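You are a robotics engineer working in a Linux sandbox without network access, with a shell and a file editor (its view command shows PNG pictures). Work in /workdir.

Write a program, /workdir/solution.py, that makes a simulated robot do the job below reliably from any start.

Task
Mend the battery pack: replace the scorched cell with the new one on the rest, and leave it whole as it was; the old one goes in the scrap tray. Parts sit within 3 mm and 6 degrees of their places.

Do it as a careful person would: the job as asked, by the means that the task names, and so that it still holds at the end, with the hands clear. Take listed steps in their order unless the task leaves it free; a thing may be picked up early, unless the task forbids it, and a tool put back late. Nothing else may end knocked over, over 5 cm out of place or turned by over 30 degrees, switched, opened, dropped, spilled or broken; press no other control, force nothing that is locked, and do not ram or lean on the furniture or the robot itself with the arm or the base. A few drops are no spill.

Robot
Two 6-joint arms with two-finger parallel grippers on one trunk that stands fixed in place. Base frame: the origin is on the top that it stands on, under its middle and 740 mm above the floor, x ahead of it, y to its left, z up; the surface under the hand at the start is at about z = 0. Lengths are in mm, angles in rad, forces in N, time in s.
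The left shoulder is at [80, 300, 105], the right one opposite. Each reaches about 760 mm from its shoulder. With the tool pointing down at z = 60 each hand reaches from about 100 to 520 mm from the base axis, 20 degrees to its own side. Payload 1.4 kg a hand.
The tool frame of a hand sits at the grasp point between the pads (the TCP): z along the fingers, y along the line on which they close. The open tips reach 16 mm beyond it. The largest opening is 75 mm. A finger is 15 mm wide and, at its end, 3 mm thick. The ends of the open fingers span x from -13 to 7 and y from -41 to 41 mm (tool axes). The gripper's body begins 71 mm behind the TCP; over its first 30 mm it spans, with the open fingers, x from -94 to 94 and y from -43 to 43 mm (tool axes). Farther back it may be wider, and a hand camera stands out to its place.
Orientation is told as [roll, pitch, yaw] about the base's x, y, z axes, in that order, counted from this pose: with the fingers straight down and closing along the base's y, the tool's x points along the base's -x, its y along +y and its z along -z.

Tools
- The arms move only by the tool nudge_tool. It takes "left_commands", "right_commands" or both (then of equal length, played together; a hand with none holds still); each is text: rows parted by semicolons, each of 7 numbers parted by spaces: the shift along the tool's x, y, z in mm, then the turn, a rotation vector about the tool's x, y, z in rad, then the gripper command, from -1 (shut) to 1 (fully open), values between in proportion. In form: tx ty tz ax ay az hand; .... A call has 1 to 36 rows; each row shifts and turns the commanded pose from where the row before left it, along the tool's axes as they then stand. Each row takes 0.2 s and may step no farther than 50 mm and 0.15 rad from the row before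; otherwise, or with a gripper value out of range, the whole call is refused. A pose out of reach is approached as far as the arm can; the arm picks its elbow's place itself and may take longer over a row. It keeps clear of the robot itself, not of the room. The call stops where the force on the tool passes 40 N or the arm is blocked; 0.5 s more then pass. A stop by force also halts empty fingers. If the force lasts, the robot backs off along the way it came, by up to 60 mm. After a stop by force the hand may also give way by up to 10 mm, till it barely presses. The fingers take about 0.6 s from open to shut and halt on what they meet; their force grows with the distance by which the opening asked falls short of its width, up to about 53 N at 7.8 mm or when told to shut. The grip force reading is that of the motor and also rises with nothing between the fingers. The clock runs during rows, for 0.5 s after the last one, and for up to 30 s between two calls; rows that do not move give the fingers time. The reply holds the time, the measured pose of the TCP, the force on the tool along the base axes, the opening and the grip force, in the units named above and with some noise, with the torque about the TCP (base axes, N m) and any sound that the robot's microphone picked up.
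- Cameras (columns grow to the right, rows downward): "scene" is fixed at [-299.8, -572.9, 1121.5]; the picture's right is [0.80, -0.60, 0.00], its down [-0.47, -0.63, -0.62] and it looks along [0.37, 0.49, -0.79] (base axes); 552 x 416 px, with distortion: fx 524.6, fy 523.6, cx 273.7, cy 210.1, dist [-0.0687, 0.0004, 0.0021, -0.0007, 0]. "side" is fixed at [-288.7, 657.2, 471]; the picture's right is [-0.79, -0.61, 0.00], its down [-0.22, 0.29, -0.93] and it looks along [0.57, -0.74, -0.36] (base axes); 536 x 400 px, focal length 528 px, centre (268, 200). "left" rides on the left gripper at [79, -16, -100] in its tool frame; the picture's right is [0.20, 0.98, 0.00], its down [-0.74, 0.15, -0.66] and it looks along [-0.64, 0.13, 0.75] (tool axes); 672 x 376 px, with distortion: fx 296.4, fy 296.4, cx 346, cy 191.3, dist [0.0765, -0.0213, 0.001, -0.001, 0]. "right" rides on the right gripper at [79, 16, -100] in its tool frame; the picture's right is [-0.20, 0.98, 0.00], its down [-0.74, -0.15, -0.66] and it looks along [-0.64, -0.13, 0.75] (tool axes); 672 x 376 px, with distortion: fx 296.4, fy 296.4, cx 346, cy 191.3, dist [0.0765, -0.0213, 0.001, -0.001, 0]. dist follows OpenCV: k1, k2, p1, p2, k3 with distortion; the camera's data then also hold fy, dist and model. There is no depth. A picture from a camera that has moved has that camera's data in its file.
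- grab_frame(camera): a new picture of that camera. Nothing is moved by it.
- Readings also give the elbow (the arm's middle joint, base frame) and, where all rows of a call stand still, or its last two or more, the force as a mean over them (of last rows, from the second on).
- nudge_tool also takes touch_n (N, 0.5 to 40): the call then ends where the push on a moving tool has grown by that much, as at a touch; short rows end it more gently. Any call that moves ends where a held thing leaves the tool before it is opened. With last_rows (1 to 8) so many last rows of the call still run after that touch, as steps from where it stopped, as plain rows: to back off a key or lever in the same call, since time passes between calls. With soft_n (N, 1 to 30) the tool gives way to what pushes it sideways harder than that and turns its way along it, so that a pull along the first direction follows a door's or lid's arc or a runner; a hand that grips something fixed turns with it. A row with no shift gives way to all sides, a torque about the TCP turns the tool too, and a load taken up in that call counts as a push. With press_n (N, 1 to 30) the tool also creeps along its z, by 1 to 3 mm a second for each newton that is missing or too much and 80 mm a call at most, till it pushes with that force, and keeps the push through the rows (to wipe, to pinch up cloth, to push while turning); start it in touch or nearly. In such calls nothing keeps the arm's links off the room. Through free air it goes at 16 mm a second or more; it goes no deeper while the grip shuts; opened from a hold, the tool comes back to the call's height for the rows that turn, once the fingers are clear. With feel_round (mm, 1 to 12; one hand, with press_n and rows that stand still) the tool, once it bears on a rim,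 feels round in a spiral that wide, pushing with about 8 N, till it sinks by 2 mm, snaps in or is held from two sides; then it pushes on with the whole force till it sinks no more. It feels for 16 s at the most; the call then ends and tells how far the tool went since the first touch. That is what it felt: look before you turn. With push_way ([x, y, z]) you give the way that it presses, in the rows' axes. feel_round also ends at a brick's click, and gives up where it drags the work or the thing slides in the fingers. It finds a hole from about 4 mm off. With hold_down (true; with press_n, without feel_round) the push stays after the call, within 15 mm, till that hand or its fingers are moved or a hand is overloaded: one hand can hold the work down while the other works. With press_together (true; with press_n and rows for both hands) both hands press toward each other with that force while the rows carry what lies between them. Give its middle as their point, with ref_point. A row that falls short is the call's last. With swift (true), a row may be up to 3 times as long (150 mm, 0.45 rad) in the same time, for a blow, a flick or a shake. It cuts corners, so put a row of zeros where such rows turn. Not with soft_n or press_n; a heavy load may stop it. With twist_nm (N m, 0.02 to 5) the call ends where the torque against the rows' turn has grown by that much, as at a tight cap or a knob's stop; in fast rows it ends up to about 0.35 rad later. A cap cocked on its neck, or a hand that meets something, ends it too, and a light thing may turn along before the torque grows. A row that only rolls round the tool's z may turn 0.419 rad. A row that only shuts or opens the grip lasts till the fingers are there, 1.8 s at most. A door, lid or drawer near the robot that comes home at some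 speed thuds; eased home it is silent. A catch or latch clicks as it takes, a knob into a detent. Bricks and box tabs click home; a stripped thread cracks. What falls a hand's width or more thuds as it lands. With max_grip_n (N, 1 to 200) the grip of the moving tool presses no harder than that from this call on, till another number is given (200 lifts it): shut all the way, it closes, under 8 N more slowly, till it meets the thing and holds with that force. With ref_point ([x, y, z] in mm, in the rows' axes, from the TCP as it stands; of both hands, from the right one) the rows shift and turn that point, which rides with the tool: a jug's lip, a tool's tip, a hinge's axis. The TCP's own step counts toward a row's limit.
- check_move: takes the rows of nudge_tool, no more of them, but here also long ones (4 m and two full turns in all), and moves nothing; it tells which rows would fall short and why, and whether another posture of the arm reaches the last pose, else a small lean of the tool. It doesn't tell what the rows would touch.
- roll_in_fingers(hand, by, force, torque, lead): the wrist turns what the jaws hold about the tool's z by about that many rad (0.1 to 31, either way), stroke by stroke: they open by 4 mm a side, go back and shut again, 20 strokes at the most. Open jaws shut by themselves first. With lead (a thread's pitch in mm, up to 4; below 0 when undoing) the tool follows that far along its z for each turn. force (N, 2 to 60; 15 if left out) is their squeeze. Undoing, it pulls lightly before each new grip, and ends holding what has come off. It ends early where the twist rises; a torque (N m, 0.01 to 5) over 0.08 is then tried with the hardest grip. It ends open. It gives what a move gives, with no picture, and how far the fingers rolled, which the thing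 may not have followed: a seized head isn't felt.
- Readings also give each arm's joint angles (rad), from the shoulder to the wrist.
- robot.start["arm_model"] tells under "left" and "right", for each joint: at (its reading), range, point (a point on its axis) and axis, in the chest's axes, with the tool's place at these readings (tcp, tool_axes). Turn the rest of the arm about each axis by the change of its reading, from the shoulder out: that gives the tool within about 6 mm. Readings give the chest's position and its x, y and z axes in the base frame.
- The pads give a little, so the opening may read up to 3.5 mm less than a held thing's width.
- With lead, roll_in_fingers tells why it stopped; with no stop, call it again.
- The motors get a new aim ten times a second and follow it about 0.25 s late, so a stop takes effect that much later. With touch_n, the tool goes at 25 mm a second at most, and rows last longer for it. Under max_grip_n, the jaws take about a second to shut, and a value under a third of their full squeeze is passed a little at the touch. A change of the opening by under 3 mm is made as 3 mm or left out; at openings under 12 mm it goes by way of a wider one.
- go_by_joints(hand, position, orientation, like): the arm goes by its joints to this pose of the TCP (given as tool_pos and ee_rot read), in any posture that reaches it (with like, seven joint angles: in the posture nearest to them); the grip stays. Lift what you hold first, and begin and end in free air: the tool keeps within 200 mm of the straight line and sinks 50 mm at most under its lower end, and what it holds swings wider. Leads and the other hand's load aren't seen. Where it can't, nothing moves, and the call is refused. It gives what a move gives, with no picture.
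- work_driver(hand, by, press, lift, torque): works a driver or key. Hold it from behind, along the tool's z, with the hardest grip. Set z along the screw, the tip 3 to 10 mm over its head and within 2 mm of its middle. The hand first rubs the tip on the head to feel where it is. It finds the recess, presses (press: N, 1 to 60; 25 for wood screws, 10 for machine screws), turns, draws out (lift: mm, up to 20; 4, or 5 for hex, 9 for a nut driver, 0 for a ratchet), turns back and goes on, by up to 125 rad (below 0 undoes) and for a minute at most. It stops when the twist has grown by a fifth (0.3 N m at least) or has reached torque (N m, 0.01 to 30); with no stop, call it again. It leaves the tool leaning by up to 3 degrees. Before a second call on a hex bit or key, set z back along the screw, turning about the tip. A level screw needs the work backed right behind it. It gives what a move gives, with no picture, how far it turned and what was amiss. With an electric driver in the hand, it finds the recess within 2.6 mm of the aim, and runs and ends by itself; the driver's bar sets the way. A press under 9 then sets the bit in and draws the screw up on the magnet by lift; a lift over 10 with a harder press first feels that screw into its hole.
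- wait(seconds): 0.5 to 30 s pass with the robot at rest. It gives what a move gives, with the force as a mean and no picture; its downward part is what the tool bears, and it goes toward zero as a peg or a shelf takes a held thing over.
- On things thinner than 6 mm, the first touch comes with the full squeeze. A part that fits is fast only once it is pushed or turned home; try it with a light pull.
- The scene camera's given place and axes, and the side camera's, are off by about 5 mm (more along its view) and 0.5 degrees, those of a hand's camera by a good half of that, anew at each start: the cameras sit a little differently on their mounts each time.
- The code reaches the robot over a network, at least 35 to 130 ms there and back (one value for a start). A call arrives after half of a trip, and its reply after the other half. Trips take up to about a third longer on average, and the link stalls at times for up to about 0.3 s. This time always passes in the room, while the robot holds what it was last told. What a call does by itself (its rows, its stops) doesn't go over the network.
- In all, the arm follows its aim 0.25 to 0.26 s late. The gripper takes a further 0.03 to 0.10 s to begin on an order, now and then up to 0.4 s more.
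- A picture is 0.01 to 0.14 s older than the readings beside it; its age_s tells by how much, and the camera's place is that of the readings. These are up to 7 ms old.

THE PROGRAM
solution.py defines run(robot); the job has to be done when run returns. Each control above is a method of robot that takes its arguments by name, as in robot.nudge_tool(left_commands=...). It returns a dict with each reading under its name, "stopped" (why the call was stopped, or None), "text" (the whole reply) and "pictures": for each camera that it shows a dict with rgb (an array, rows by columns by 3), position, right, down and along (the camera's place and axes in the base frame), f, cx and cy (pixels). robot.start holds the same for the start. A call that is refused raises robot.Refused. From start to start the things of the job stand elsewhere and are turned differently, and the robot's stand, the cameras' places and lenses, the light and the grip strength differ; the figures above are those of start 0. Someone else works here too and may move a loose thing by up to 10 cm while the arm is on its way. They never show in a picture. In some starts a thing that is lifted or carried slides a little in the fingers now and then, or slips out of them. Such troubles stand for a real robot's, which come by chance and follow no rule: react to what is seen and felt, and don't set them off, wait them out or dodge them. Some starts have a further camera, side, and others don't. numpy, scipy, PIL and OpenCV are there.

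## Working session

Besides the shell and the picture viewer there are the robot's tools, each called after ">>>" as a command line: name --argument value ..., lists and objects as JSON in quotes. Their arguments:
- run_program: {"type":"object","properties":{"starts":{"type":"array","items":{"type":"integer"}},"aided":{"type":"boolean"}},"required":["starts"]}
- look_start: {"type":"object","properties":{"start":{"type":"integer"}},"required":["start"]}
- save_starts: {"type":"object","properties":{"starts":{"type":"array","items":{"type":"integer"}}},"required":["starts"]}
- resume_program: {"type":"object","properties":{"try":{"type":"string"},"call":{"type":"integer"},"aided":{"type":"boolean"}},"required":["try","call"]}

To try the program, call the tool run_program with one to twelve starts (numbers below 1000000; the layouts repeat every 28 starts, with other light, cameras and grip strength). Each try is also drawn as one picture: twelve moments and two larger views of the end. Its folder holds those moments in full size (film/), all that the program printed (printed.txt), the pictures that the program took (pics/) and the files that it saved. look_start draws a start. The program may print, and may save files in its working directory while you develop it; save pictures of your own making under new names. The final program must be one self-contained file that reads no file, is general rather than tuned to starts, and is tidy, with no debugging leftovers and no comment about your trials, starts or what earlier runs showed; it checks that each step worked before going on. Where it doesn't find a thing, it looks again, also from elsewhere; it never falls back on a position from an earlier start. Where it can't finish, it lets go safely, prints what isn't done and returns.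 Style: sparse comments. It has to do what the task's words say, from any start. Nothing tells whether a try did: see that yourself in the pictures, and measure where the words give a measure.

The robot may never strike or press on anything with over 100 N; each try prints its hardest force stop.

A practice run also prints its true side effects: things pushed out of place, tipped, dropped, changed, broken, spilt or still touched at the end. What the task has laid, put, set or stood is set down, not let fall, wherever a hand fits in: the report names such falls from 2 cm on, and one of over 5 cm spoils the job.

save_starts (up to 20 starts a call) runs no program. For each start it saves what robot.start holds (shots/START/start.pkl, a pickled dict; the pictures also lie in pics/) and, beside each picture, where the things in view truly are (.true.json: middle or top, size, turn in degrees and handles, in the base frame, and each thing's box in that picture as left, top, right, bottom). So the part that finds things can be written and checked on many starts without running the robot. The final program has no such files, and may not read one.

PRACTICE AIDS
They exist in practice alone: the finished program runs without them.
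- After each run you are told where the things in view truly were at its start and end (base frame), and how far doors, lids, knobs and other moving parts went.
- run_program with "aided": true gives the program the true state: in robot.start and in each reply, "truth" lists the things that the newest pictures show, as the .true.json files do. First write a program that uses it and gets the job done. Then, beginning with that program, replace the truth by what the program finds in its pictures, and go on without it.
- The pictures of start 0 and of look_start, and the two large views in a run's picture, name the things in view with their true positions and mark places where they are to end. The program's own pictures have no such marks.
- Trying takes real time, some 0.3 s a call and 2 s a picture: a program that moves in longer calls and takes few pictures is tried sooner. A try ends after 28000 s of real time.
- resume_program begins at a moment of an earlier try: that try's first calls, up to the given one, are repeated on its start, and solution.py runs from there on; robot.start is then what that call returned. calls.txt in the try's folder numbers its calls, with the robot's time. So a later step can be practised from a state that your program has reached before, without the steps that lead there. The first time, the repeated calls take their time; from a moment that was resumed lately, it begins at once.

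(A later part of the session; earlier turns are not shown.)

```bash
cd /workdir && cat src/f_plan.py
```

```text
# ---------------------------------------------------------------- planning

HOME = np.array([-0.1, -0.45, -0.55, 1.45, 0, 0])
FOLDED = np.array([0, -0.5, 0.2, 1.3, 0, 0])
COLUMNS = np.array([(0, 0, 50, 2000), (60, 300, 55, 150), (60, -300, 55, 150)])
RANDOM = np.random.default_rng(0)
TALL, CLUTTER, HOVER, UNFIT = 275, 28, 45, 100
HOLDING_FORCE, PULLING_FORCE, SEATING_FORCE, LONGEST_LAG = 31, 26, 28, 140


def mirrored(arm, q):
    return q * np.array([arm.side, 1, 1, 1, arm.side, arm.side])


def tool_at(lean=0.0, roll=0.0, spin=0.0, depth=0.0):
    """The tool's pose when its fingertips are `depth` beyond the origin."""
    return turn(X, roll) @ turn(Y, lean) @ turn(Z, spin) @ DOWN @ shift(2, 0, depth - 16)


def tilt(T):
    return np.arccos(np.clip(-T[2, 2], -1, 1))


def backed(T, height):
    """The tool drawn back along its fingers till it is about that much higher."""
    return T @ shift(z=-height / max(-T[2, 2], 0.6))


def cheapest(options):
    return min(options, key=lambda option: option[0], default=(np.inf,))


def apart(first, second):
    """The smallest gap between two sets of spheres; the first may be a stack of sets."""
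    gaps = norm(first[..., None, :3] - second[:, :3]) - first[..., None, 3] - second[:, 3]
    return gaps.min((-1, -2)) - 8


def crowding(gaps):
    gaps = np.asarray(gaps)
    return np.exp(-gaps.clip(0) / 12) + (gaps < 0) * (UNFIT - gaps)


class Space:
    """Rates an arm's postures by how clear they are of the robot, of tall things and of the parts."""

    def __init__(self, scene, arm, width, touched=None, alone=False, without=None):
        self.scene, self.arm, self.width = scene, arm, width
        self.other = None if alone else arm.other.spheres()
        solids = [(part, solid) for part in scene.known() for solid in part.solids
                  if without not in (part, scene.root(part)) and not scene.carrier(part)]
        self.frames = np.array([inverse(scene.pose(p) @ shift(*s.middle)) for p, s in solids]).reshape(-1, 4, 4)
        self.halves = np.array([solid.half for _, solid in solids]).reshape(-1, 1, 3)
        self.touched = [touched is not None and touched in (part, part.parent) for part, _ in solids]

    def cost(self, q, working=False):
        """In work the fingers may be at the table and at the touched thing; else all stays above the clutter."""
        if q is None or joint_room(q) < 0:
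            return 10 * UNFIT
        whole = self.arm.spheres(q, self.width)
        balls, load = whole[:-3], self.scene.load(self.arm)
        if load and not working:
            points = np.vstack([solid.points[::5] for solid in load.solids])
            balls = np.vstack([balls, np.c_[apply(self.arm.pose(q) @ load.local, points), 0 * points[:, 0]]])
        centres, heights, radii = balls[:, :3], balls[:, 2], balls[:, 3]
        local = centres @ self.frames[:, :3, :3].transpose(0, 2, 1) + self.frames[:, None, :3, 3]
        to_parts = norm((abs(local) - self.halves).clip(0)) - radii
        to_floor = heights - radii - (0 if working else CLUTTER)
        if working:
            to_parts[self.touched, :len(FINGER) * 2] += 30
            to_floor[[0, 1, len(FINGER), len(FINGER) + 1]] += 30
        beside = norm(centres[:, None, :2] - COLUMNS[:, :2]) - COLUMNS[:, 2]
        to_columns = np.maximum(beside, heights[:, None] - COLUMNS[:, 3]).min(1) - radii
        # Tall things mostly slope away, so coming over their foot is only discouraged.
        level = on_map(self.scene.from_tall, centres)
        above = np.minimum(heights - TALL, level + 200)
        upright, sloped = (np.maximum(gap, above) - radii for gap in (level, 0.94 * level + 0.3 * heights))
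        gaps = [to_parts.min(initial=UNFIT), to_floor.min(), to_columns.min(), sloped.min(), 150 * joint_room(q)]
        if self.other is not None:
            gaps.append(apart(np.vstack([balls, whole[-3:]]), self.other))
        return crowding(gaps).sum() + np.logaddexp(0, -upright.min() / 15)

    def work(self, T, force=0, exits=(backed, raised)):
        """The cost of reaching T, pushing upward there with that force, and leaving by the exits."""
        q = self.arm.joints(T)
        cost = self.cost(q, True) + 2 * tilt(T) ** 2 + self.scene.whim * RANDOM.random()
        if force and cost < UNFIT:
            aim = self.arm.pushing(q, force)
            lag = offset(T, self.arm.pose(aim))
            cost += crowding([300 * joint_room(aim), LONGEST_LAG - max(norm(lag[:3]), 270 * norm(lag[3:]))]).sum()
        for leave in exits:
            if cost < UNFIT / 2:
                cost += 0.5 * self.cost(self.arm.joints(leave(T, HOVER)))
        return cost if cost < UNFIT / 2 else np.inf

    def swept(self, T, recoil=0):
        """The room that the arm takes at T, on its way there, and when a pull of that force comes free."""
        postures = [self.arm.joints(pose) for pose in (T, backed(T, HOVER))]
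        postures += [self.arm.pushing(postures[0], recoil), self.arm.joints(raised(T, HOVER))] * (recoil > 0)
        return np.vstack([self.arm.spheres(q, self.width) for q in postures])

    def leg(self, start, end, arch):
        """Joint waypoints that keep the tool's height even, but for an arch."""
        first, last = self.arm.pose(start)[:3, 3], self.arm.pose(end)[:3, 3]
        length = max(norm(last - first), 150 * abs(end - start).max())
        path = []
        for t in np.linspace(0, 1, int(length / 25) + 2)[1:-1]:
            q = start + (end - start) * t
            T = self.arm.pose(q)
            height = first[2] + (last[2] - first[2]) * t + min(arch, length / 5) * np.sin(np.pi * t) ** 0.5
            level = self.arm.joints(raised(T, height - T[2, 3]))
            path.append(q if level is None else level)
        return path + [end]

    def path(self, goal):
        """The direct way if it is clear, else one from two trees that grow out of both ends till they meet."""
        start = np.clip(self.arm.q, LOWER, UPPER)
        ends, limit = [(q, self.cost(q)) for q in (start, goal)], 1.2
        if ends[1][1] > max(UNFIT, ends[0][1]):
            raise Setback('there is no room for the %s arm' % self.arm.name)

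        def clear(q):
            return self.cost(q) < max([limit] + [cost + 0.4 for end, cost in ends if abs(q - end).max() < 0.35])

        def run(a, b, arch=0):
            return list(itertools.takewhile(clear, self.leg(a, b, arch)))

        def direct(a, b):
            legs = (run(a, b, arch) for arch in (15 if self.scene.load(self.arm) else 40, 0))
            return next((leg for leg in legs if leg and leg[-1] is b), None)

        route, trees = direct(start, goal), ([[start]], [[goal]])
        if route:
            return route
        for limit in np.geomspace(1.2, 3, 400):
            target = np.array([start, goal, FOLDED]).T @ RANDOM.dirichlet([0.4, 0.4, 0.15])
            target = np.clip(target + RANDOM.normal(0, RANDOM.uniform(0.05, 0.4), 6), LOWER, UPPER)
            met = []
            for tree in trees:
                branch = min(tree, key=lambda branch: norm(branch[-1] - target))
                leg = run(branch[-1], target)
                tree += [branch + leg[:n + 1] for n in range(len(leg))]
                met += [tree[-1]] if leg and leg[-1] is target else []
            if len(met) == 2:
                stops, route = met[0] + met[1][-2::-1], [start]
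                while len(stops) > 1:
                    legs = ((n, direct(stops[0], stops[n])) for n in range(len(stops) - 1, 1, -2))
                    n, leg = next((found for found in legs if found[1]), (1, stops[1:2]))
                    stops, route = stops[n:], route + leg
                return route[1:]
        raise Setback('the %s arm has no clear way' % self.arm.name)


def room_for(scene, part):
    """The map of distances to anything but bare table and the part itself."""
    own = scene.family(part)
    others = [other for other in scene.known() if other not in own]
    return np.minimum(distance_to(~scene.bare & (scene.distances(own) > 15)) + 15, scene.distances(others))


def free_spots(scene, part, near, stiffness=0.7):
    """Poses at which the part can lie on bare table, clear of everything, the nearest to a pose first."""
    room = room_for(scene, part)
    half = abs(part.hull).max(0)
    grid = MAP[::4, ::4].reshape(-1, 3)
    options = []
    for angle in np.arange(-np.pi, np.pi, np.pi / 8):
        T = part.resting(turn(Z, heading(near) + angle))
        axis = apply(T, np.linspace(-half, half, 11) * [1, 0, 0])
        gaps = on_map(room, grid[:, None] + axis).min(1) - half[1]
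        costs = norm(grid - near[:3, 3]) / 150 + stiffness * abs(angle) + (60 - gaps).clip(0) / 12
        options += [(cost, shift(*spot) @ T) for cost, spot in zip(costs[gaps > 25], grid[gaps > 25])]
    return sorted(options, key=lambda option: option[0])


def grasps(part):
    """Tool poses in the part's frame, each with the pose that the part then has in the hand."""
    free = part.round and part.parent is None
    for lean, spin in itertools.product(np.linspace(-0.7, 0.7, 11), (0, np.pi)):
        level = part.handle @ tool_at(lean, 0, spin, part.depth)
        for roll in (0, -0.3, 0.3) if free else (0,):
            yield turn(X, roll) @ level, inverse(level)
        if free:
            yield turn(Z, np.pi / 2) @ level, inverse(turn(Z, np.pi / 2) @ level)


def opening_for(part, local):
    return min(part.width(inverse(local)) + (13 if part.round and part.parent else 22), 75)


def plan_place(scene, arm, part, local, base, seats):
    """The best of the seats in `base` for a part that lies so in the hand."""
    space = Space(scene, arm, part.width(inverse(local)) + 10, scene.shell, alone=True, without=part)
    if base is scene.shell and (abs(local[1, 1]) < 0.95 or local[2, 2] > -0.7):
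        seats = ()
    return cheapest((cost + space.work(scene.pose(base) @ seat @ inverse(local), -SEATING_FORCE * (base is scene.shell)),
                     seat) for cost, seat in seats)


def plan_pick(scene, part, pose, onward):
    """The best arm and grasp for the part at that pose, counting the cost of going on with it."""
    options = []
    for arm in scene.arms:
        space = Space(scene, arm, 0, scene.shell, alone=True, without=part)
        for grasp, local in grasps(part):
            space.width = opening_for(part, local)
            cost = space.work(pose @ grasp) + 2 * abs(grasp[2, 1]) + 3 * abs(local[1, 0])
            if cost < UNFIT:
                options.append((cost + onward(arm, local), arm, grasp, local))
    return cheapest(options)


def lid_grips(scene):
    return [(LID_SEAT @ shift(x) @ grasp, opening_for(scene.lid, local))
            for x in range(-48, 49, 12) for grasp, local in grasps(scene.lid)]


def cell_presses(scene):
    """Poses of the shut fingertips across the top of a sound cell."""
    return [(shift(cell.seat[0, 3] + x, 0, 21) @ tool_at(lean, 0, spin), 0) for cell in scene.cells
            for x in range(-20, 21, 10) for lean in np.linspace(-0.5, 0.5, 7) for spin in (-1.9, -1.57, -1.2, 1.2, 1.57, 1.9)]


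def plan_pull(scene, part, holds, onward=lambda arm, local: 0):
    """The arm and grasp that pull a part out of the pack, and how the other hand holds the pack down."""
    options, seat = [], part.local[0, 3]
    for puller in scene.arms:
        space, pulls, swept = Space(scene, puller, 0, scene.shell, alone=True), [], []
        for grasp, local in grasps(part):
            space.width = opening_for(part, local)
            cost = space.work(scene.pose(part) @ grasp, PULLING_FORCE)
            if cost < UNFIT:
                pulls.append((cost + onward(puller, local), puller, grasp, local))
                swept.append(space.swept(scene.pose(part) @ grasp, 0.7 * PULLING_FORCE))
        space = Space(scene, puller.other, 0, scene.shell, alone=True)
        for hold, space.width in holds if pulls else ():
            place, T = apply(hold, [0, 0, 12])[0], scene.pose(scene.shell) @ hold
            leverage = (148 + np.sign(seat - place) * seat) / (148 + np.sign(seat - place) * place)
            cost = space.work(T, -HOLDING_FORCE, [backed]) + 7 * (leverage - 1) if leverage < 2.2 else np.inf
            if cost < UNFIT:
                near = crowding(apart(np.array(swept), space.swept(T)))
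                options += [(cost + pull[0] + 1.5 * n, *pull[1:], hold, space.width) for pull, n in zip(pulls, near)]
    return cheapest(options)


def plan_bench(scene):
    """Poses of the pack at which both hands can work on it, with their costs; the first is where it lies."""
    pack, grips = scene.shell, lid_grips(scene)
    spots, costs = [pack.local], []
    for _, spot in free_spots(scene, pack, shift(290) @ turn(Z, np.pi / 2), 2.5)[:400]:
        if len(spots) < 9 and spot[1, 0] >= 0 and all(norm(apply(spot - T, pack.ends())).max() > 35 for T in spots[1:]):
            spots.append(spot)
    for spot in spots:
        tight = (50 - on_map(room_for(scene, pack), apply(spot, np.linspace(*pack.ends(), 11))).min() + 17).clip(0) / 25
        with scene.supposing(pack, spot):
            costs.append(max(plan_pull(scene, clip, grips)[0] for clip in scene.clips) + tight)
    return [(cost - min(*costs, UNFIT), spot @ turn(Z, flip)) for cost, spot in zip(costs, spots) for flip in (0, np.pi)]


def plan_view(scene, point, avoid):
    """The best arm and posture for a look at a point, from another side than the camera places to avoid."""
    options = []
    for arm in scene.arms:
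        space = Space(scene, arm, 0, alone=True)
        for spin, lean, distance in itertools.product(np.arange(12) * np.pi / 6, (-0.3, 0, 0.3, 0.6), (100, 170)):
            T = shift(*point) @ turn(Z, spin) @ tool_at(lean) @ shift(30, 0, -distance)
            eye, q = (T @ arm.mount)[:3, 3], arm.joints(T)
            cost = space.cost(q) + abs(lean) + distance / 200 + sum(3 * np.exp(-norm(eye - e) / 80) for e in avoid)
            if cost < UNFIT and not scene.load(arm):
                options.append((cost + 0.2 * norm(q - arm.q), arm, q))
    return cheapest(options)
```

```bash
cd /workdir && cat src/g_task.py
```

```text
# ---------------------------------------------------------------- the job

SURVEY = [(-0.15, 1.95), (0.25, 1.0), (0, -1.0), (0.1, -1.9)]
RELAY, WORTH_MOVING = 12, 1.0
TRAY_SEATS = [(0, shift(z=13) @ turn(Z, angle)) for angle in np.arange(12) * np.pi / 6]


class Job:
    def __init__(self, robot):
        self.robot = robot
        self.arms = left, right = [Arm(robot, 'left', 1), Arm(robot, 'right', -1)]
        left.other, right.other = right, left
        self.scene = Scene(self.arms)
        self.done, self.origin, self.benches = set(), None, []

    # Looking

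    def look(self, arm, wanted=(), pictures=None):
        view = View((pictures or self.robot.grab_frame(camera=arm.name)['pictures'])[arm.name], arm)
        self.scene.observe(view, [self.scene.root(part) for part in wanted])
        return view

    def confirm(self, arm, part):
        view, root = self.look(arm, [part]), self.scene.root(part)
        if root.seen is not view:
            root.seen = None
            raise Setback('the %s is not where it was' % root.name)

    def survey(self, wanted, pictures=None):
        """Looks all over the table from above."""
        scene = self.scene
        first = [scene.shell] * (scene.shell in wanted)
        views = [self.look(arm, first, pictures) for arm in self.arms if pictures]
        for arm in self.arms:
            self.go_home(arm)
        for arm in self.arms:
            for wrist in SURVEY:
                arm.follow([mirrored(arm, np.r_[-0.65, -0.25, -0.27, 1.48, wrist])], 40)
                views.append(self.look(arm, first))
            self.go_home(arm)
        for view in views:
            scene.age(view.arm, view.q)
            for part in wanted:
                if part is not scene.shell:
                    scene.track(view, part, part.seen is None)
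            scene.chart(view)

    def view_of(self, point, eyes):
        """Looks at a point from a side other than those of the earlier looks."""
        cost, *plan = plan_view(self.scene, point, eyes)
        if cost > UNFIT:
            raise Setback('there is no place to look from')
        arm, q = plan
        self.go_home(arm.other)
        self.travel(arm, q)
        eyes.append((arm.pose() @ arm.mount)[:3, 3])
        return arm

    def find(self, part):
        part, eyes = self.scene.root(part), []
        while part.seen is None and part.local is not None and len(eyes) < 3:
            self.look(self.view_of(self.scene.pose(part)[:3, 3], eyes), [part])
        if part.seen is None:
            self.survey([part])
        if part.seen is None:
            raise Setback('the %s is not to be seen' % part.name)

    def inspect(self):
        """Tells which bay holds the scorched cell, which way each cell points, and the connector's side."""
        scene, eyes = self.scene, []
        votes = np.zeros((len(BAYS) + 1, 3, HIDDEN + 1))

        def count(view, xs, ys, z):
            points = apply(inverse(scene.camera(view)) @ scene.pose(scene.shell), list(itertools.product(xs, ys, [z])))
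            return np.bincount(view.colour_at(project(points)), minlength=HIDDEN + 1) / len(points)

        for x in (0, 70, -70, 0):
            view = self.look(self.view_of(apply(scene.pose(scene.shell), [x, 0, 12]), eyes))
            for i, bay in enumerate(BAYS):
                votes[i] += [count(view, bay[0, 3] + np.linspace(*span, 8), (-3, 0, 3), 20.5)
                             for span in ((-20, 20), (27, 31), (-31, -27))]
            votes[-1, 1:] += [count(view, range(-15, 16), (24 * s, 28 * s), 9.5) for s in (1, -1)]
            seen = votes[:-1, :, :HIDDEN].sum(2)
            teal = votes[:-1, 0, TEAL] / (seen[:, 0] + 0.01)
            ways = votes[:-1, 1, RED] / (seen[:, 1] + 0.01) - votes[:-1, 2, RED] / (seen[:, 2] + 0.01)
            if seen.min() < 0.5 or (teal < 0.3).sum() != 1 or abs(ways).min() < 0.3:
                continue
            for cell, i in zip([scene.old] + scene.cells, np.argsort(teal)):
                cell.seat = BAYS[i] @ turn(Z, np.pi * (ways[i] < 0))
                scene.put(cell, scene.shell, cell.seat, SEATED * [4, 1, 1, 1, 1, 1])
            scene.new.seat = scene.old.seat
            side = votes[-1, 1, YELLOW] - votes[-1, 2, YELLOW]
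            if abs(side) > 0.1:
                scene.put(scene.plug, scene.shell, turn(Z, np.pi * (side < 0)), SEATED)
            return scene.track(view, scene.shell, True)
        raise Setback('the scorched cell was not made out')

    # Moving

    def travel(self, arm, q):
        if q is None:
            raise Setback('a pose is out of reach')
        arm.follow(Space(self.scene, arm, max(arm.width, arm.opening)).path(q), 25 if self.scene.load(arm) else 38)

    def go_home(self, arm):
        if not arm.in_step:
            arm.reset_aim()
        if abs(arm.q - mirrored(arm, HOME)).max() > 0.1:
            arm.opening = 0
            self.travel(arm, mirrored(arm, HOME))

    def over(self, arm, T, height):
        """A load comes and goes straight up and down, an empty hand along its fingers."""
        return (raised if self.scene.load(arm) else backed)(T, height)

    def rise(self, arm, height=HOVER):
        goals = (self.over(arm, arm.pose(), height * share) for share in (1, 0.8, 0.6, 0.4))
        arm.line(next((goal for goal in goals if arm.joints(goal) is not None), arm.pose()), 12, free=False)

    def hover(self, arm, part, tool, height=HOVER):
        """Brings the tool over its pose in the part's frame, following the part by sight."""
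        scene = self.scene
        high = arm.joints(self.over(arm, scene.pose(part) @ tool, height + 25))
        extra = 25 * (not scene.load(arm) and Space(scene, arm, arm.opening).cost(high) < 2)
        for _ in range(4):
            self.travel(arm, arm.joints(self.over(arm, scene.pose(part) @ tool, height + extra)))
            self.confirm(arm, part)
            goal = scene.pose(part) @ tool
            if Space(scene, arm, arm.width, scene.shell, True, part).work(goal, exits=()) > UNFIT:
                raise Setback('the %s has to be reached another way' % part.name)
            error = offset(self.over(arm, goal, height + extra), arm.pose())
            if norm(error[:3]) < 12 and norm(error[3:]) < 0.1:
                return
        raise Setback('the hand did not come to rest over the %s' % part.name)

    def descend(self, arm, part, tool, height, tolerance):
        for first in (True, False):
            arm.line(self.over(arm, self.scene.pose(part) @ tool, height), 12)
            if self.look(arm, [part]) is self.scene.root(part).seen or not first:
                break
            arm.line(self.over(arm, self.scene.pose(part) @ tool, HOVER), 12)
            self.confirm(arm, part)
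        goal = self.over(arm, self.scene.pose(part) @ tool, height)
        if norm(offset(arm.pose(), goal)[:3]) > 12:
            raise Setback('the %s has moved' % part.name)
        arm.settle(goal, tolerance)

    # Handling

    def close_on(self, arm, part, tool, opening):
        scene, arm.opening = self.scene, opening
        self.hover(arm, part, tool)
        self.descend(arm, part, tool, 22, 1.2)
        arm.line(scene.pose(part) @ tool, 8)
        arm.settle(scene.pose(part) @ tool, 1.5, tries=3)
        if norm(offset(scene.pose(part) @ tool, arm.pose())[:3]) > 4:
            raise Setback('the fingers did not get round the %s' % part.name)
        arm.grip(0)
        if not -4 < arm.width - part.width(tool) < 2:
            arm.held_width = 0
            raise Setback('the fingers missed the %s' % part.name)
        scene.shake(scene.root(part), 1.5)

    def grasp(self, arm, part, grasp, local):
        self.close_on(arm, part, grasp, opening_for(part, local))
        error = offset(arm.pose() @ inverse(grasp), self.scene.pose(part))
        self.scene.bare |= self.scene.distances(self.scene.family(part)) < 15
        self.scene.put(part, arm, local @ twist(error * [1, 0, 1, 0, 1, 0]), IN_HAND / 2)
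        arm.weight = part.weight
        if part is self.scene.shell:
            self.origin = self.origin or (arm, arm.q, part.local)

    def release(self, arm, parent, local, spread):
        part = self.scene.load(arm)
        arm.send([arm.q + arm.leading(0)])
        self.scene.put(part, parent, local, spread)
        arm.grip(min(arm.width + 14, 75))
        self.rise(arm)

    def goal_cost(self, arm, part, local, base, seats):
        return min(plan_place(self.scene, arm, part, local, base, seats)[0], RELAY) if seats else 0

    def pick(self, part, base=None, seats=()):
        """Takes a loose part, if possible so that it can go straight to one of the seats."""
        self.find(part)
        cost, *plan = plan_pick(self.scene, part, self.scene.pose(part),
                                lambda arm, local: self.goal_cost(arm, part, local, base, seats))
        if cost > UNFIT:
            part.seen = None
            raise Setback('the %s is out of reach' % part.name)
        self.go_home(plan[0].other)
        self.grasp(plan[0], part, *plan[1:])
        self.rise(plan[0])

    def hold_down(self, arm, hold, opening):
        pack, arm.opening = self.scene.shell, opening
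        if opening:
            self.close_on(arm, pack, hold, opening)
        else:
            self.hover(arm, pack, hold)
            self.descend(arm, pack, hold, 12, 1.2)
            arm.line(raised(self.scene.pose(pack) @ hold, -2), 6, free=False)
        arm.push(-HOLDING_FORCE, rows=5)
        if norm(offset(self.scene.pose(pack) @ hold, arm.pose())[:3]) > 12:
            raise Setback('the holding fingers slid off')

    def pull_out(self, part, holds, base=None, seats=()):
        """One hand holds the pack down while the other pulls the part out of its seat."""
        scene = self.scene
        self.find(scene.shell)
        cost, *plan = plan_pull(scene, part, holds, lambda arm, local: self.goal_cost(arm, part, local, base, seats) / 6)
        if cost > UNFIT:
            raise Setback('both hands do not fit in at the %s' % part.name)
        puller, grasp, local, hold, opening = plan
        self.go_home(puller)
        self.hold_down(puller.other, hold, opening)
        self.grasp(puller, part, grasp, local)
        q, start, puller.sounds = puller.q, puller.pose()[2, 3], ''
        for force in np.linspace(0, PULLING_FORCE, 8)[2:]:
            puller.push(force, q, 2)
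            if puller.pose()[2, 3] > start + 8:
                break
        else:
            self.release(puller, scene.shell, part.seat, 3 * SEATED)
            raise Setback('the %s sits too tight' % part.name)
        self.rise(puller, max(start + HOVER - puller.pose()[2, 3], 5))
        puller.other.push(0)
        puller.other.grip(opening)
        self.rise(puller.other)
        scene.shake(scene.shell, 3)
        self.look(puller.other, [scene.shell])

    def lay_down(self, arm, base, seat):
        """Sets the held part down on the table or in the tray."""
        scene, part = self.scene, self.scene.load(arm)
        if base:
            self.hover(arm, base, seat @ inverse(part.local))
        else:
            self.travel(arm, arm.joints(raised(seat @ inverse(part.local), HOVER)))
            self.look(arm, [part])
        goal = scene.pose(base) @ seat @ inverse(part.local)
        arm.line(raised(goal, 8), 10)
        arm.settle(raised(goal, 8), 2.5, apply(part.local, part.ends()), 3)
        arm.line(raised(goal, -5), 5, free=False)
        error = offset(scene.pose(base) @ seat, scene.pose(part))
        if error[2] > 7:
            raise Setback('something lies under the %s' % part.name)
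        self.release(arm, None, scene.pose(base) @ seat @ twist(error * [1, 1, 0, 0, 0, 1]),
                     ON_TABLE * part.play * [0.05, 0.05, 1, 1, 1, 0.1])
        self.look(arm, [part])

    def park(self, part, base=None, seats=()):
        """Lays the held part on bare table, from where it can go on to one of the seats."""
        scene, arm = self.scene, part.parent
        self.go_home(arm.other)
        space, options = Space(scene, arm, arm.width + 14, alone=True), []
        near = scene.pose(part)
        if seats:
            near = shift(330) @ turn(Z, heading(near))
        elif part in scene.clips:
            near = scene.pose(scene.shell) @ shift(2.2 * part.seat[0, 3])
        for cost, spot in free_spots(scene, part, near)[:2000]:
            if len(options) == 40:
                break
            cost += space.work(spot @ inverse(part.local))
            if cost < UNFIT:
                options.append((cost, spot))
        if seats:
            options = [(cost + plan_pick(scene, part, spot, lambda hand, local: self.goal_cost(hand, part, local, base, seats))[0], spot)
                       for cost, spot in options]
        cost, *spot = cheapest(options)
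        if cost > UNFIT:
            raise Setback('there is no room to put the %s down' % part.name)
        self.lay_down(arm, None, *spot)

    def fetch(self, part, base, seats):
        """Gets the part into a hand that can take it to a seat, by way of the table if need be."""
        for _ in range(4):
            if part.parent not in self.arms:
                self.find(base or part)
                self.pick(part, base, seats)
            cost, *seat = plan_place(self.scene, part.parent, part, part.local, base, seats)
            if cost < RELAY:
                self.go_home(part.parent.other)
                return part.parent, *seat
            self.park(part, base, seats)
        raise Setback('no grasp takes the %s to its place' % part.name)

    def lower(self, arm, part, seat, entry, clearance):
        """Lowers the held part so that it is exactly over its seat at the height where it enters."""
        goal = self.scene.pose(self.scene.shell) @ seat @ inverse(part.local)
        q = arm.joints(raised(goal, entry))
        if q is None:
            raise Setback('a pose is out of reach')
        q[1] += clearance / jacobian(arm.side, q)[2, 1]
        arm.line(arm.pose(q), 10)
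        arm.settle(arm.pose(q), 0.5, apply(part.local, part.ends()), 8)
        arm.dip(clearance + 4, 4)

    def misfit(self, part, seat):
        """How far the part's ends are from their places in the pack."""
        pose = inverse(self.scene.pose(self.scene.shell) @ seat) @ self.scene.pose(part)
        return apply(pose, part.ends()) - part.ends()

    def press_in(self, arm, part, seat, force):
        goal = self.scene.pose(self.scene.shell) @ seat @ inverse(part.local)
        arm.sounds = ''
        arm.line(goal, 4, free=False)
        q = arm.q
        for share in (0.4, 0.7, 1):
            if not arm.sounds:
                arm.push(-force * share, q, 2)
        arm.push(-3)
        self.scene.shake(self.scene.shell, 1)

    # Steps

    def move_pack(self, spots):
        arm, spot = self.fetch(self.scene.shell, None, spots)
        self.lay_down(arm, None, spot)

    def bring_pack(self):
        """Puts the pack where both hands can work on it, unless it lies well enough."""
        if not self.origin:
            self.find(self.scene.shell)
            here, _, *self.benches = plan_bench(self.scene)
            if here[0] < cheapest(self.benches)[0] + WORTH_MOVING:
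                return self.done.add(self.scene.shell)
        self.move_pack(self.benches)
        self.done.add(self.scene.shell)

    def return_pack(self):
        arm, q, local = self.origin
        self.move_pack([(0, self.scene.shell.flat(arm.pose(q) @ local))])
        self.origin = None

    def unclip(self, clip):
        self.pull_out(clip, lid_grips(self.scene))

    def take_out_old_cell(self):
        self.pull_out(self.scene.old, cell_presses(self.scene), self.scene.tray, TRAY_SEATS)

    def scrap_old_cell(self):
        scene = self.scene
        arm, seat = self.fetch(scene.old, scene.tray, TRAY_SEATS)
        self.lay_down(arm, scene.tray, seat)
        self.done.add(scene.old)

    def insert_new_cell(self):
        scene, cell = self.scene, self.scene.new
        arm, seat = self.fetch(cell, scene.shell, [(0, cell.seat)])
        self.hover(arm, scene.shell, seat @ inverse(cell.local))
        self.descend(arm, scene.shell, seat @ inverse(cell.local), 22, 2)
        self.lower(arm, cell, seat, 12, 7)
        self.press_in(arm, cell, seat, SEATING_FORCE)
        self.look(arm, [scene.shell])
        if self.misfit(cell, seat)[:, 2].max() > 2.5:
            raise Setback('the new cell did not go home')
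        self.release(arm, scene.shell, seat, SEATED * [4, 1, 4, 1, 10, 1])
        self.done.add(cell)

    def close_lid(self):
        scene, lid = self.scene, self.scene.lid
        arm, seat = self.fetch(lid, scene.shell, [(0, lid.seat)])
        space = Space(scene, arm, arm.width, alone=True)
        asides = [shift(y=y) @ seat @ inverse(lid.local) for y in (-45, 45)]
        _, aside = cheapest((space.work(scene.pose(scene.shell) @ T) + 3 * (T @ arm.mount)[1, 3] * np.sign(T[1, 3]) / 45, T) for T in asides)
        self.hover(arm, scene.shell, aside, 35)
        arm.line(raised(scene.pose(scene.shell) @ seat @ inverse(lid.local), 30), 12)
        aim = shift(y=-0.8 * scene.plug.local[1, 1]) @ seat if scene.plug in scene.known() else seat
        self.lower(arm, lid, aim, 8, 10)
        self.press_in(arm, lid, aim, 8)
        self.look(arm, [lid])
        if self.misfit(lid, seat)[:, 2].max() > 2.2:
            raise Setback('the lid did not go on')
        self.release(arm, scene.shell, seat, SEATED)
        self.done.add(lid)

    def clip_on(self, clip):
        scene = self.scene
        turned = heading(inverse(scene.pose(scene.shell)) @ scene.pose(clip))
        seats = [(1 - np.cos(turned + flip), clip.seat @ turn(Z, flip)) for flip in (0, np.pi)]
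        arm, seat = self.fetch(clip, scene.shell, seats)
        self.hover(arm, scene.shell, seat @ inverse(clip.local))
        self.lower(arm, clip, seat, 22, 7)
        self.descend(arm, scene.shell, seat @ inverse(clip.local), 8, 0.8)
        self.press_in(arm, clip, seat, SEATING_FORCE)
        if not arm.sounds:
            raise Setback('a clip did not snap home')
        self.release(arm, scene.shell, seat, SEATED * 3)
        self.done.add(clip)

    def next_step(self):
        """What is to be done next, in words and as a function; None when all is done."""
        scene = self.scene
        held = next((part for part in scene.parts if part.parent in self.arms), None)
        if scene.shell not in self.done:
            return 'bring the pack within reach of both hands', self.bring_pack
        if scene.new not in self.done:
            if held in [scene.lid] + scene.clips:
                return 'put the %s aside' % held.name, lambda: self.park(held)
            for clip in scene.clips:
                if clip.parent is scene.shell:
                    return 'take off a clip', lambda: self.unclip(clip)
            if scene.lid.parent is scene.shell:
                return 'take off the lid', lambda: self.pick(scene.lid)
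            if scene.old.seat is None:
                return 'find the scorched cell', self.inspect
            if scene.old.parent is scene.shell:
                return 'take out the scorched cell', self.take_out_old_cell
            if scene.old not in self.done:
                return 'lay the scorched cell in the tray', self.scrap_old_cell
            return 'put in the new cell', self.insert_new_cell
        if scene.lid not in self.done:
            return 'put on the lid', self.close_lid
        for clip in sorted(scene.clips, key=lambda clip: clip is not held):
            if clip not in self.done:
                return 'put on a clip', lambda: self.clip_on(clip)
        if self.origin is not None:
            return 'put the pack back', self.return_pack

    def recover(self):
        """After a setback: notes what was lost, and brings both hands up into free air."""
        scene = self.scene
        for arm in sorted(self.arms, key=lambda arm: not scene.load(arm)):
            part = scene.load(arm)
            if part and arm.width < arm.held_width - 5:
                scene.put(part, None, part.flat(scene.pose(part)), ON_TABLE * part.play)
                arm.held_width = 0
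            try:
                if not scene.load(arm) and arm.opening == 0 and arm.width > 5:
                    arm.grip(min(arm.width + 14, 75))
                low = HOVER + 25 - arm.pose()[2, 3]
                if low > 5:
                    self.rise(arm, low)
            except Setback:
                pass
            if not arm.in_step:
                arm.reset_aim()
        if scene.shell.local is not None:
            scene.shake(scene.shell, 3)

    def run(self):
        scene = self.scene
        self.survey([scene.shell, scene.tray, scene.new], self.robot.start['pictures'])
        self.work()

    def work(self):
        setbacks = 0
        while (step := self.next_step()) and setbacks < 8:
            try:
                step[1]()
                self.scene.whim = 0
            except Setback as setback:
                print('Trying again to %s: %s.' % (step[0], setback))
                setbacks, self.scene.whim = setbacks + 1, 1.5
                self.recover()
        for arm in self.arms:
            self.go_home(arm)
        print('Not done: %s.' % step[0] if step else 'The pack is mended.')


def run(robot):
    Job(robot).run()
```

```bash
cd /workdir && cat src/c_view.py src/d_parts.py
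```

```text
# ---------------------------------------------------------------- pictures

TABLE, DARK, YELLOW, WHITE, TEAL, RED, BROWN, HIDDEN = range(8)
PALETTE = np.array([[90, 125, 90], [55, 52, 58], [205, 160, 60], [200, 195, 190],
                    [50, 160, 115], [170, 50, 50], [100, 65, 50]], np.float32)
SHADING = np.array([0.17, 0.17, 0.4, 0.1, 0.4, 0.4, 0.3])
WIDTH, HEIGHT, FOCUS = 672, 376, 296.4
CENTRE = np.array([335.5, 187.5])
# Outlines of the fingers and the gripper's body in the right camera, shut and fully open, from the centre.
HAND_OUTLINES = [
    ([(-5, -40), (-1, -39), (12, -3), (75, 81), (85, 109), (85, 190), (-10, 190), (-10, 157), (-10, 57), (-8, -16)],
     [(79, -57), (86, -55), (112, -20), (233, 70), (251, 97), (200, 190), (120, 190), (120, 157), (97, 57), (80, -31)]),
    ([(-3, -40), (-7, -39), (-20, -1), (-75, 89), (-100, 190), (5, 190), (5, 135), (0, -16)],
     [(-81, -25), (-87, -24), (-105, 14), (-185, 99), (-230, 190), (-60, 190), (-62, 135), (-73, -1)]),
    ([(-95, 139), (20, 128), (80, 122), (135, 117), (155, 190), (-100, 190)],
     [(-225, 159), (-20, 133), (0, 159), (155, 157), (155, 190), (-230, 190)])]


def project(points):
    return points[..., :2] / np.maximum(points[..., 2:], 1.0) * FOCUS + CENTRE


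def rays(pixels):
    return np.concatenate([(pixels - CENTRE) / FOCUS, np.ones_like(pixels[..., :1])], -1)


def tones(rgb):
    """Two hues and, with less weight, the brightness."""
    r, g, b = np.moveaxis(np.log(rgb + 6), -1, 0)
    return np.stack([g - r, g - b, 0.3 * np.log(rgb.mean(-1) + 6)], -1)


def contrast(first, second):
    """The mix of red, green and blue that tells two colours apart best, however they are shaded."""
    shades = PALETTE[[first, second]] * SHADING[[first, second], None]
    return np.linalg.solve(shades.T @ shades + 20 ** 2 * np.eye(3), PALETTE[second] - PALETTE[first])


TONES = tones(PALETTE)
CONTRASTS = np.array([[contrast(a, b) for b in range(HIDDEN)] for a in range(HIDDEN)])


class View:
    """A hand camera's picture, undistorted, evened out by the table's colour and sorted into colours."""

    def __init__(self, picture, arm):
        self.arm, self.q, self.gap, self.width = arm, arm.q, arm.gap, arm.width
        lens = np.array([[picture['f'], 0, picture['cx'] - 0.5],
                         [0, picture.get('fy', picture['f']), picture['cy'] - 0.5], [0, 0, 1]])
        pinhole = np.array([[FOCUS, 0, CENTRE[0]], [0, FOCUS, CENTRE[1]], [0, 0, 1]])
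        maps = cv2.initUndistortRectifyMap(lens, np.array(picture.get('dist', [0] * 5), float), None, pinhole,
                                           (WIDTH, HEIGHT), cv2.CV_32FC1)
        raw = np.asarray(picture['rgb'], np.float32)
        rgb = cv2.GaussianBlur(cv2.remap(raw, *maps, cv2.INTER_LINEAR), (0, 0), 0.7)
        self.border = cv2.remap(np.ones(raw.shape[:2], np.float32), *maps, cv2.INTER_LINEAR) < 0.99
        r, g, b = np.moveaxis(rgb, -1, 0)
        green = (g > 1.06 * r) & (g < 1.9 * r) & (g > 1.08 * b) & (g > 30)
        if green.mean() > 0.04:
            arm.gain = PALETTE[TABLE] / np.median(rgb[green], 0)
        self.rgb = (rgb * arm.gain).astype(np.float32)
        smooth = tones(cv2.GaussianBlur(self.rgb, (0, 0), 0.8))
        self.colours = np.argmin([norm(smooth - tone) for tone in TONES], 0).astype(np.uint8)
        self.colours[(self.colours == TABLE) & (smooth[..., 0] < 0.17)] = WHITE

    def hide(self, spheres, slip):
        """Blanks out the own hand, displaced by `slip` pixels, and spheres given in the camera's axes."""
        mask = self.border.astype(np.uint8)
        for shut, wide in HAND_OUTLINES:
            outline = np.add(shut, np.subtract(wide, shut) * self.width / 75) * [-self.arm.side, 1]
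            cv2.fillPoly(mask, [np.int32(np.round(outline + CENTRE + slip))], 1)
        mask = cv2.dilate(mask, np.ones((7, 7), np.uint8))
        for *centre, radius in spheres:
            if centre[2] > radius and norm(centre[:2]) < 2.5 * centre[2]:
                stretch = (norm(centre) / centre[2]) ** 0.5
                cv2.circle(mask, project(np.array(centre)).astype(int).tolist(),
                           int(FOCUS * (radius + 2) / centre[2] * stretch), 1, -1)
        self.colours[mask > 0] = HIDDEN

    def colour_at(self, pixels):
        u, v = np.moveaxis(np.round(pixels), -1, 0)
        inside = (u >= 2) & (u < WIDTH - 2) & (v >= 2) & (v < HEIGHT - 2)
        return np.where(inside, self.colours[(v * inside).astype(int), (u * inside).astype(int)], HIDDEN)

    def crossings(self, pixels, normals, sides, reach):
        """Along each normal, the best places where the expected two colours meet, and how well they do."""
        steps = np.arange(-2 * reach - 6, 2 * reach + 7) / 2
        lines = (pixels[:, None] + steps[:, None] * normals[:, None]).astype(np.float32)
        rgb = cv2.remap(self.rgb, lines, None, cv2.INTER_LINEAR, borderMode=cv2.BORDER_REPLICATE)
        slope = np.einsum('nsk,nk->ns', rgb[:, 7:-3] - rgb[:, 3:-7], CONTRASTS[sides[:, 0], sides[:, 1]]).clip(0)
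        before, here, after = slope[:, :-2], slope[:, 1:-1], slope[:, 2:]
        tone, (first, second) = tones(rgb), TONES[sides.T][:, :, None]
        apart = second - first
        low, high = tone[:, 1:-11], tone[:, 11:-1]
        change = np.sum((high - low) * apart, -1) / norm(apart) ** 2
        misfit = np.maximum(norm(low - first), norm(high - second)) / norm(apart)
        score = np.clip(4 * change - 1, 0, 1) * np.clip(3 - 3 * misfit, 0, 1) * ((here >= before) & (here > after))
        score *= (self.colour_at(lines[:, 6:-6]) != HIDDEN) * here / ndimage.maximum_filter1d(here + 1e-6, 9, 1)
        places = steps[6:-6] + 0.25 * (before - after) / np.minimum(before - 2 * here + after, -1e-6)
        best = np.argsort(-score, 1)[:, :4]
        return np.take_along_axis(places, best, 1), np.take_along_axis(score, best, 1)


# ---------------------------------------------------------------- parts

class Solid:
    """A box, or a rod along x, of one colour, with points and directions along its edges."""

    def __init__(self, colour, xs, ys, zs, rod=False):
        self.colour, self.rod = colour, rod
        self.low, self.high = np.sort(np.array([xs, ys, zs], float)).T
        self.middle, self.half = (self.low + self.high) / 2, (self.high - self.low) / 2
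        self.hull = np.array(list(itertools.product(xs, ys, zs)) * 2, float)
        points, ways = [], []
        if rod:
            angles = np.arange(16) * np.pi / 8
            ring = np.c_[0 * angles, np.cos(angles), np.sin(angles)]
            points = [[x, 0, 0] + self.middle * [0, 1, 1] + ring * self.half[1] for x in xs]
            ways = [np.cross([1, 0, 0], ring)] * 2
            self.hull = np.vstack(points)[::2]
        for axis in () if rod else np.flatnonzero(self.half > 1.4):
            for corner in self.hull[:8]:
                if corner[axis] == self.low[axis] and (self.half[Z] > 0.2 or corner[Z] == self.high[Z]):
                    points.append(self.along(corner, axis))
                    ways.append(0 * points[-1] + np.eye(3)[axis])
        self.points, self.ways = np.vstack(points), np.vstack(ways)

    def along(self, point, axis):
        count = int(2 * (2 * self.half[axis]) ** 0.65)
        line = np.tile(point, (count, 1))
        line[:, axis] = np.linspace(self.low[axis] + 1, self.high[axis] - 1, count)
        return line

    def edges(self, eye):
        _, y, z = eye - self.middle
        if not self.rod or np.hypot(y, z) <= self.half[1]:
            return self.points, self.ways
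        angles = np.arctan2(z, y) + np.array([-1, 1]) * np.arccos(self.half[1] / np.hypot(y, z))
        sides = np.vstack([self.along(self.middle + self.half * [0, np.cos(a), np.sin(a)], X) for a in angles])
        return np.vstack([self.points, sides]), np.vstack([self.ways, 0 * sides + [1, 0, 0]])

    def depths(self, eye, ways):
        """How far along each ray from the eye the solid is met."""
        ends = (np.array([self.low, self.high])[..., None] - eye[:, None]) / (ways + 1e-12)
        enter, leave = ends.min(0), ends.max(0)
        if self.rod:
            start, square = (eye - self.middle)[1:], ways[1] ** 2 + ways[2] ** 2 + 1e-12
            nearest = -(start @ ways[1:]) / square
            chord = nearest ** 2 - (start @ start - self.half[1] ** 2) / square
            chord = np.sign(chord) * np.sqrt(abs(chord))
            enter[1:], leave[1:] = nearest - chord, nearest + chord
        enter = enter.max(0)
        return np.where((enter <= leave.min(0)) & (enter > 0), enter, np.inf)


def both(half):
    return -half, half


def cell_solids(colour):
    return [Solid(colour, (-32.5, 26), both(8.8), both(8.8), True), Solid(RED, (26, 32.5), both(8.9), both(8.9), True)]


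SHELL = [Solid(DARK, both(148), both(17), (0, 5.8))] + [
    Solid(DARK, (142 * s, 145.5 * s), both(13.5), (0, 13.7)) for s in (-1, 1)] + [
    Solid(HIDDEN, (x - 4, x + 4), both(9.5), (2.5, 21.5), True) for x in range(-138, 139, 69)]
PLUG = [Solid(DARK, both(24.3), (17, 30), (0, 8.6)), Solid(YELLOW, both(17.5), (21.5, 30.8), (3, 9.6))]
LID = [Solid(DARK, both(148), both(17), both(9.5)), Solid(WHITE, both(35.3), both(12.25), (9.7, 9.72))]
CLIP = [Solid(YELLOW, both(9.15), both(20.45), (10.7, 13.3))] + [
    Solid(YELLOW, both(9.15), (17.3 * s, 20.45 * s), (-13, 13.3)) for s in (-1, 1)]
TRAY = [Solid(RED, both(57), both(42), (0, 4))] + [
    Solid(RED, xs, ys, (2, 28)) for s in (-1, 1)
    for xs, ys in (((57 * s, 60 * s), both(43)), (both(58), (42 * s, 45 * s)))]
LID_SEAT = shift(z=15.5)
CLIP_SEATS = [shift(x, 0, 15) for x in (-104, 104)]
BAYS = [shift(x, 0, 12) for x in (-103.5, -34.5, 34.5, 103.5)]


class Part:
    """A rigid thing whose parent is the table (None), another part or an arm."""

    def __init__(self, name, solids, marks=(), rests=(np.eye(4),), blur=1.0, play=1.0, depth=4.0,
                 handle=np.eye(4), weight=0.0):
        self.name, self.solids, self.marks, self.rests = name, solids, marks, rests
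        self.blur, self.play, self.depth, self.handle, self.weight = blur, np.array(play), depth, handle, weight
        self.parent = self.local = self.seen = self.seat = None
        self.round = solids[0].rod
        self.hull = np.vstack([solid.hull for solid in solids])

    def resting(self, T):
        """The pose T, moved up or down onto the table."""
        return raised(T, -apply(T, self.hull)[:, 2].min())

    def flat(self, T):
        return self.resting(shift(*T[:3, 3]) @ turn(Z, heading(T)))

    def width(self, grasp):
        return np.ptp(apply(inverse(grasp), self.hull)[:, 1])

    def ends(self):
        return np.outer([-1, 1], [self.hull[:, 0].max(), 0, 0])
```

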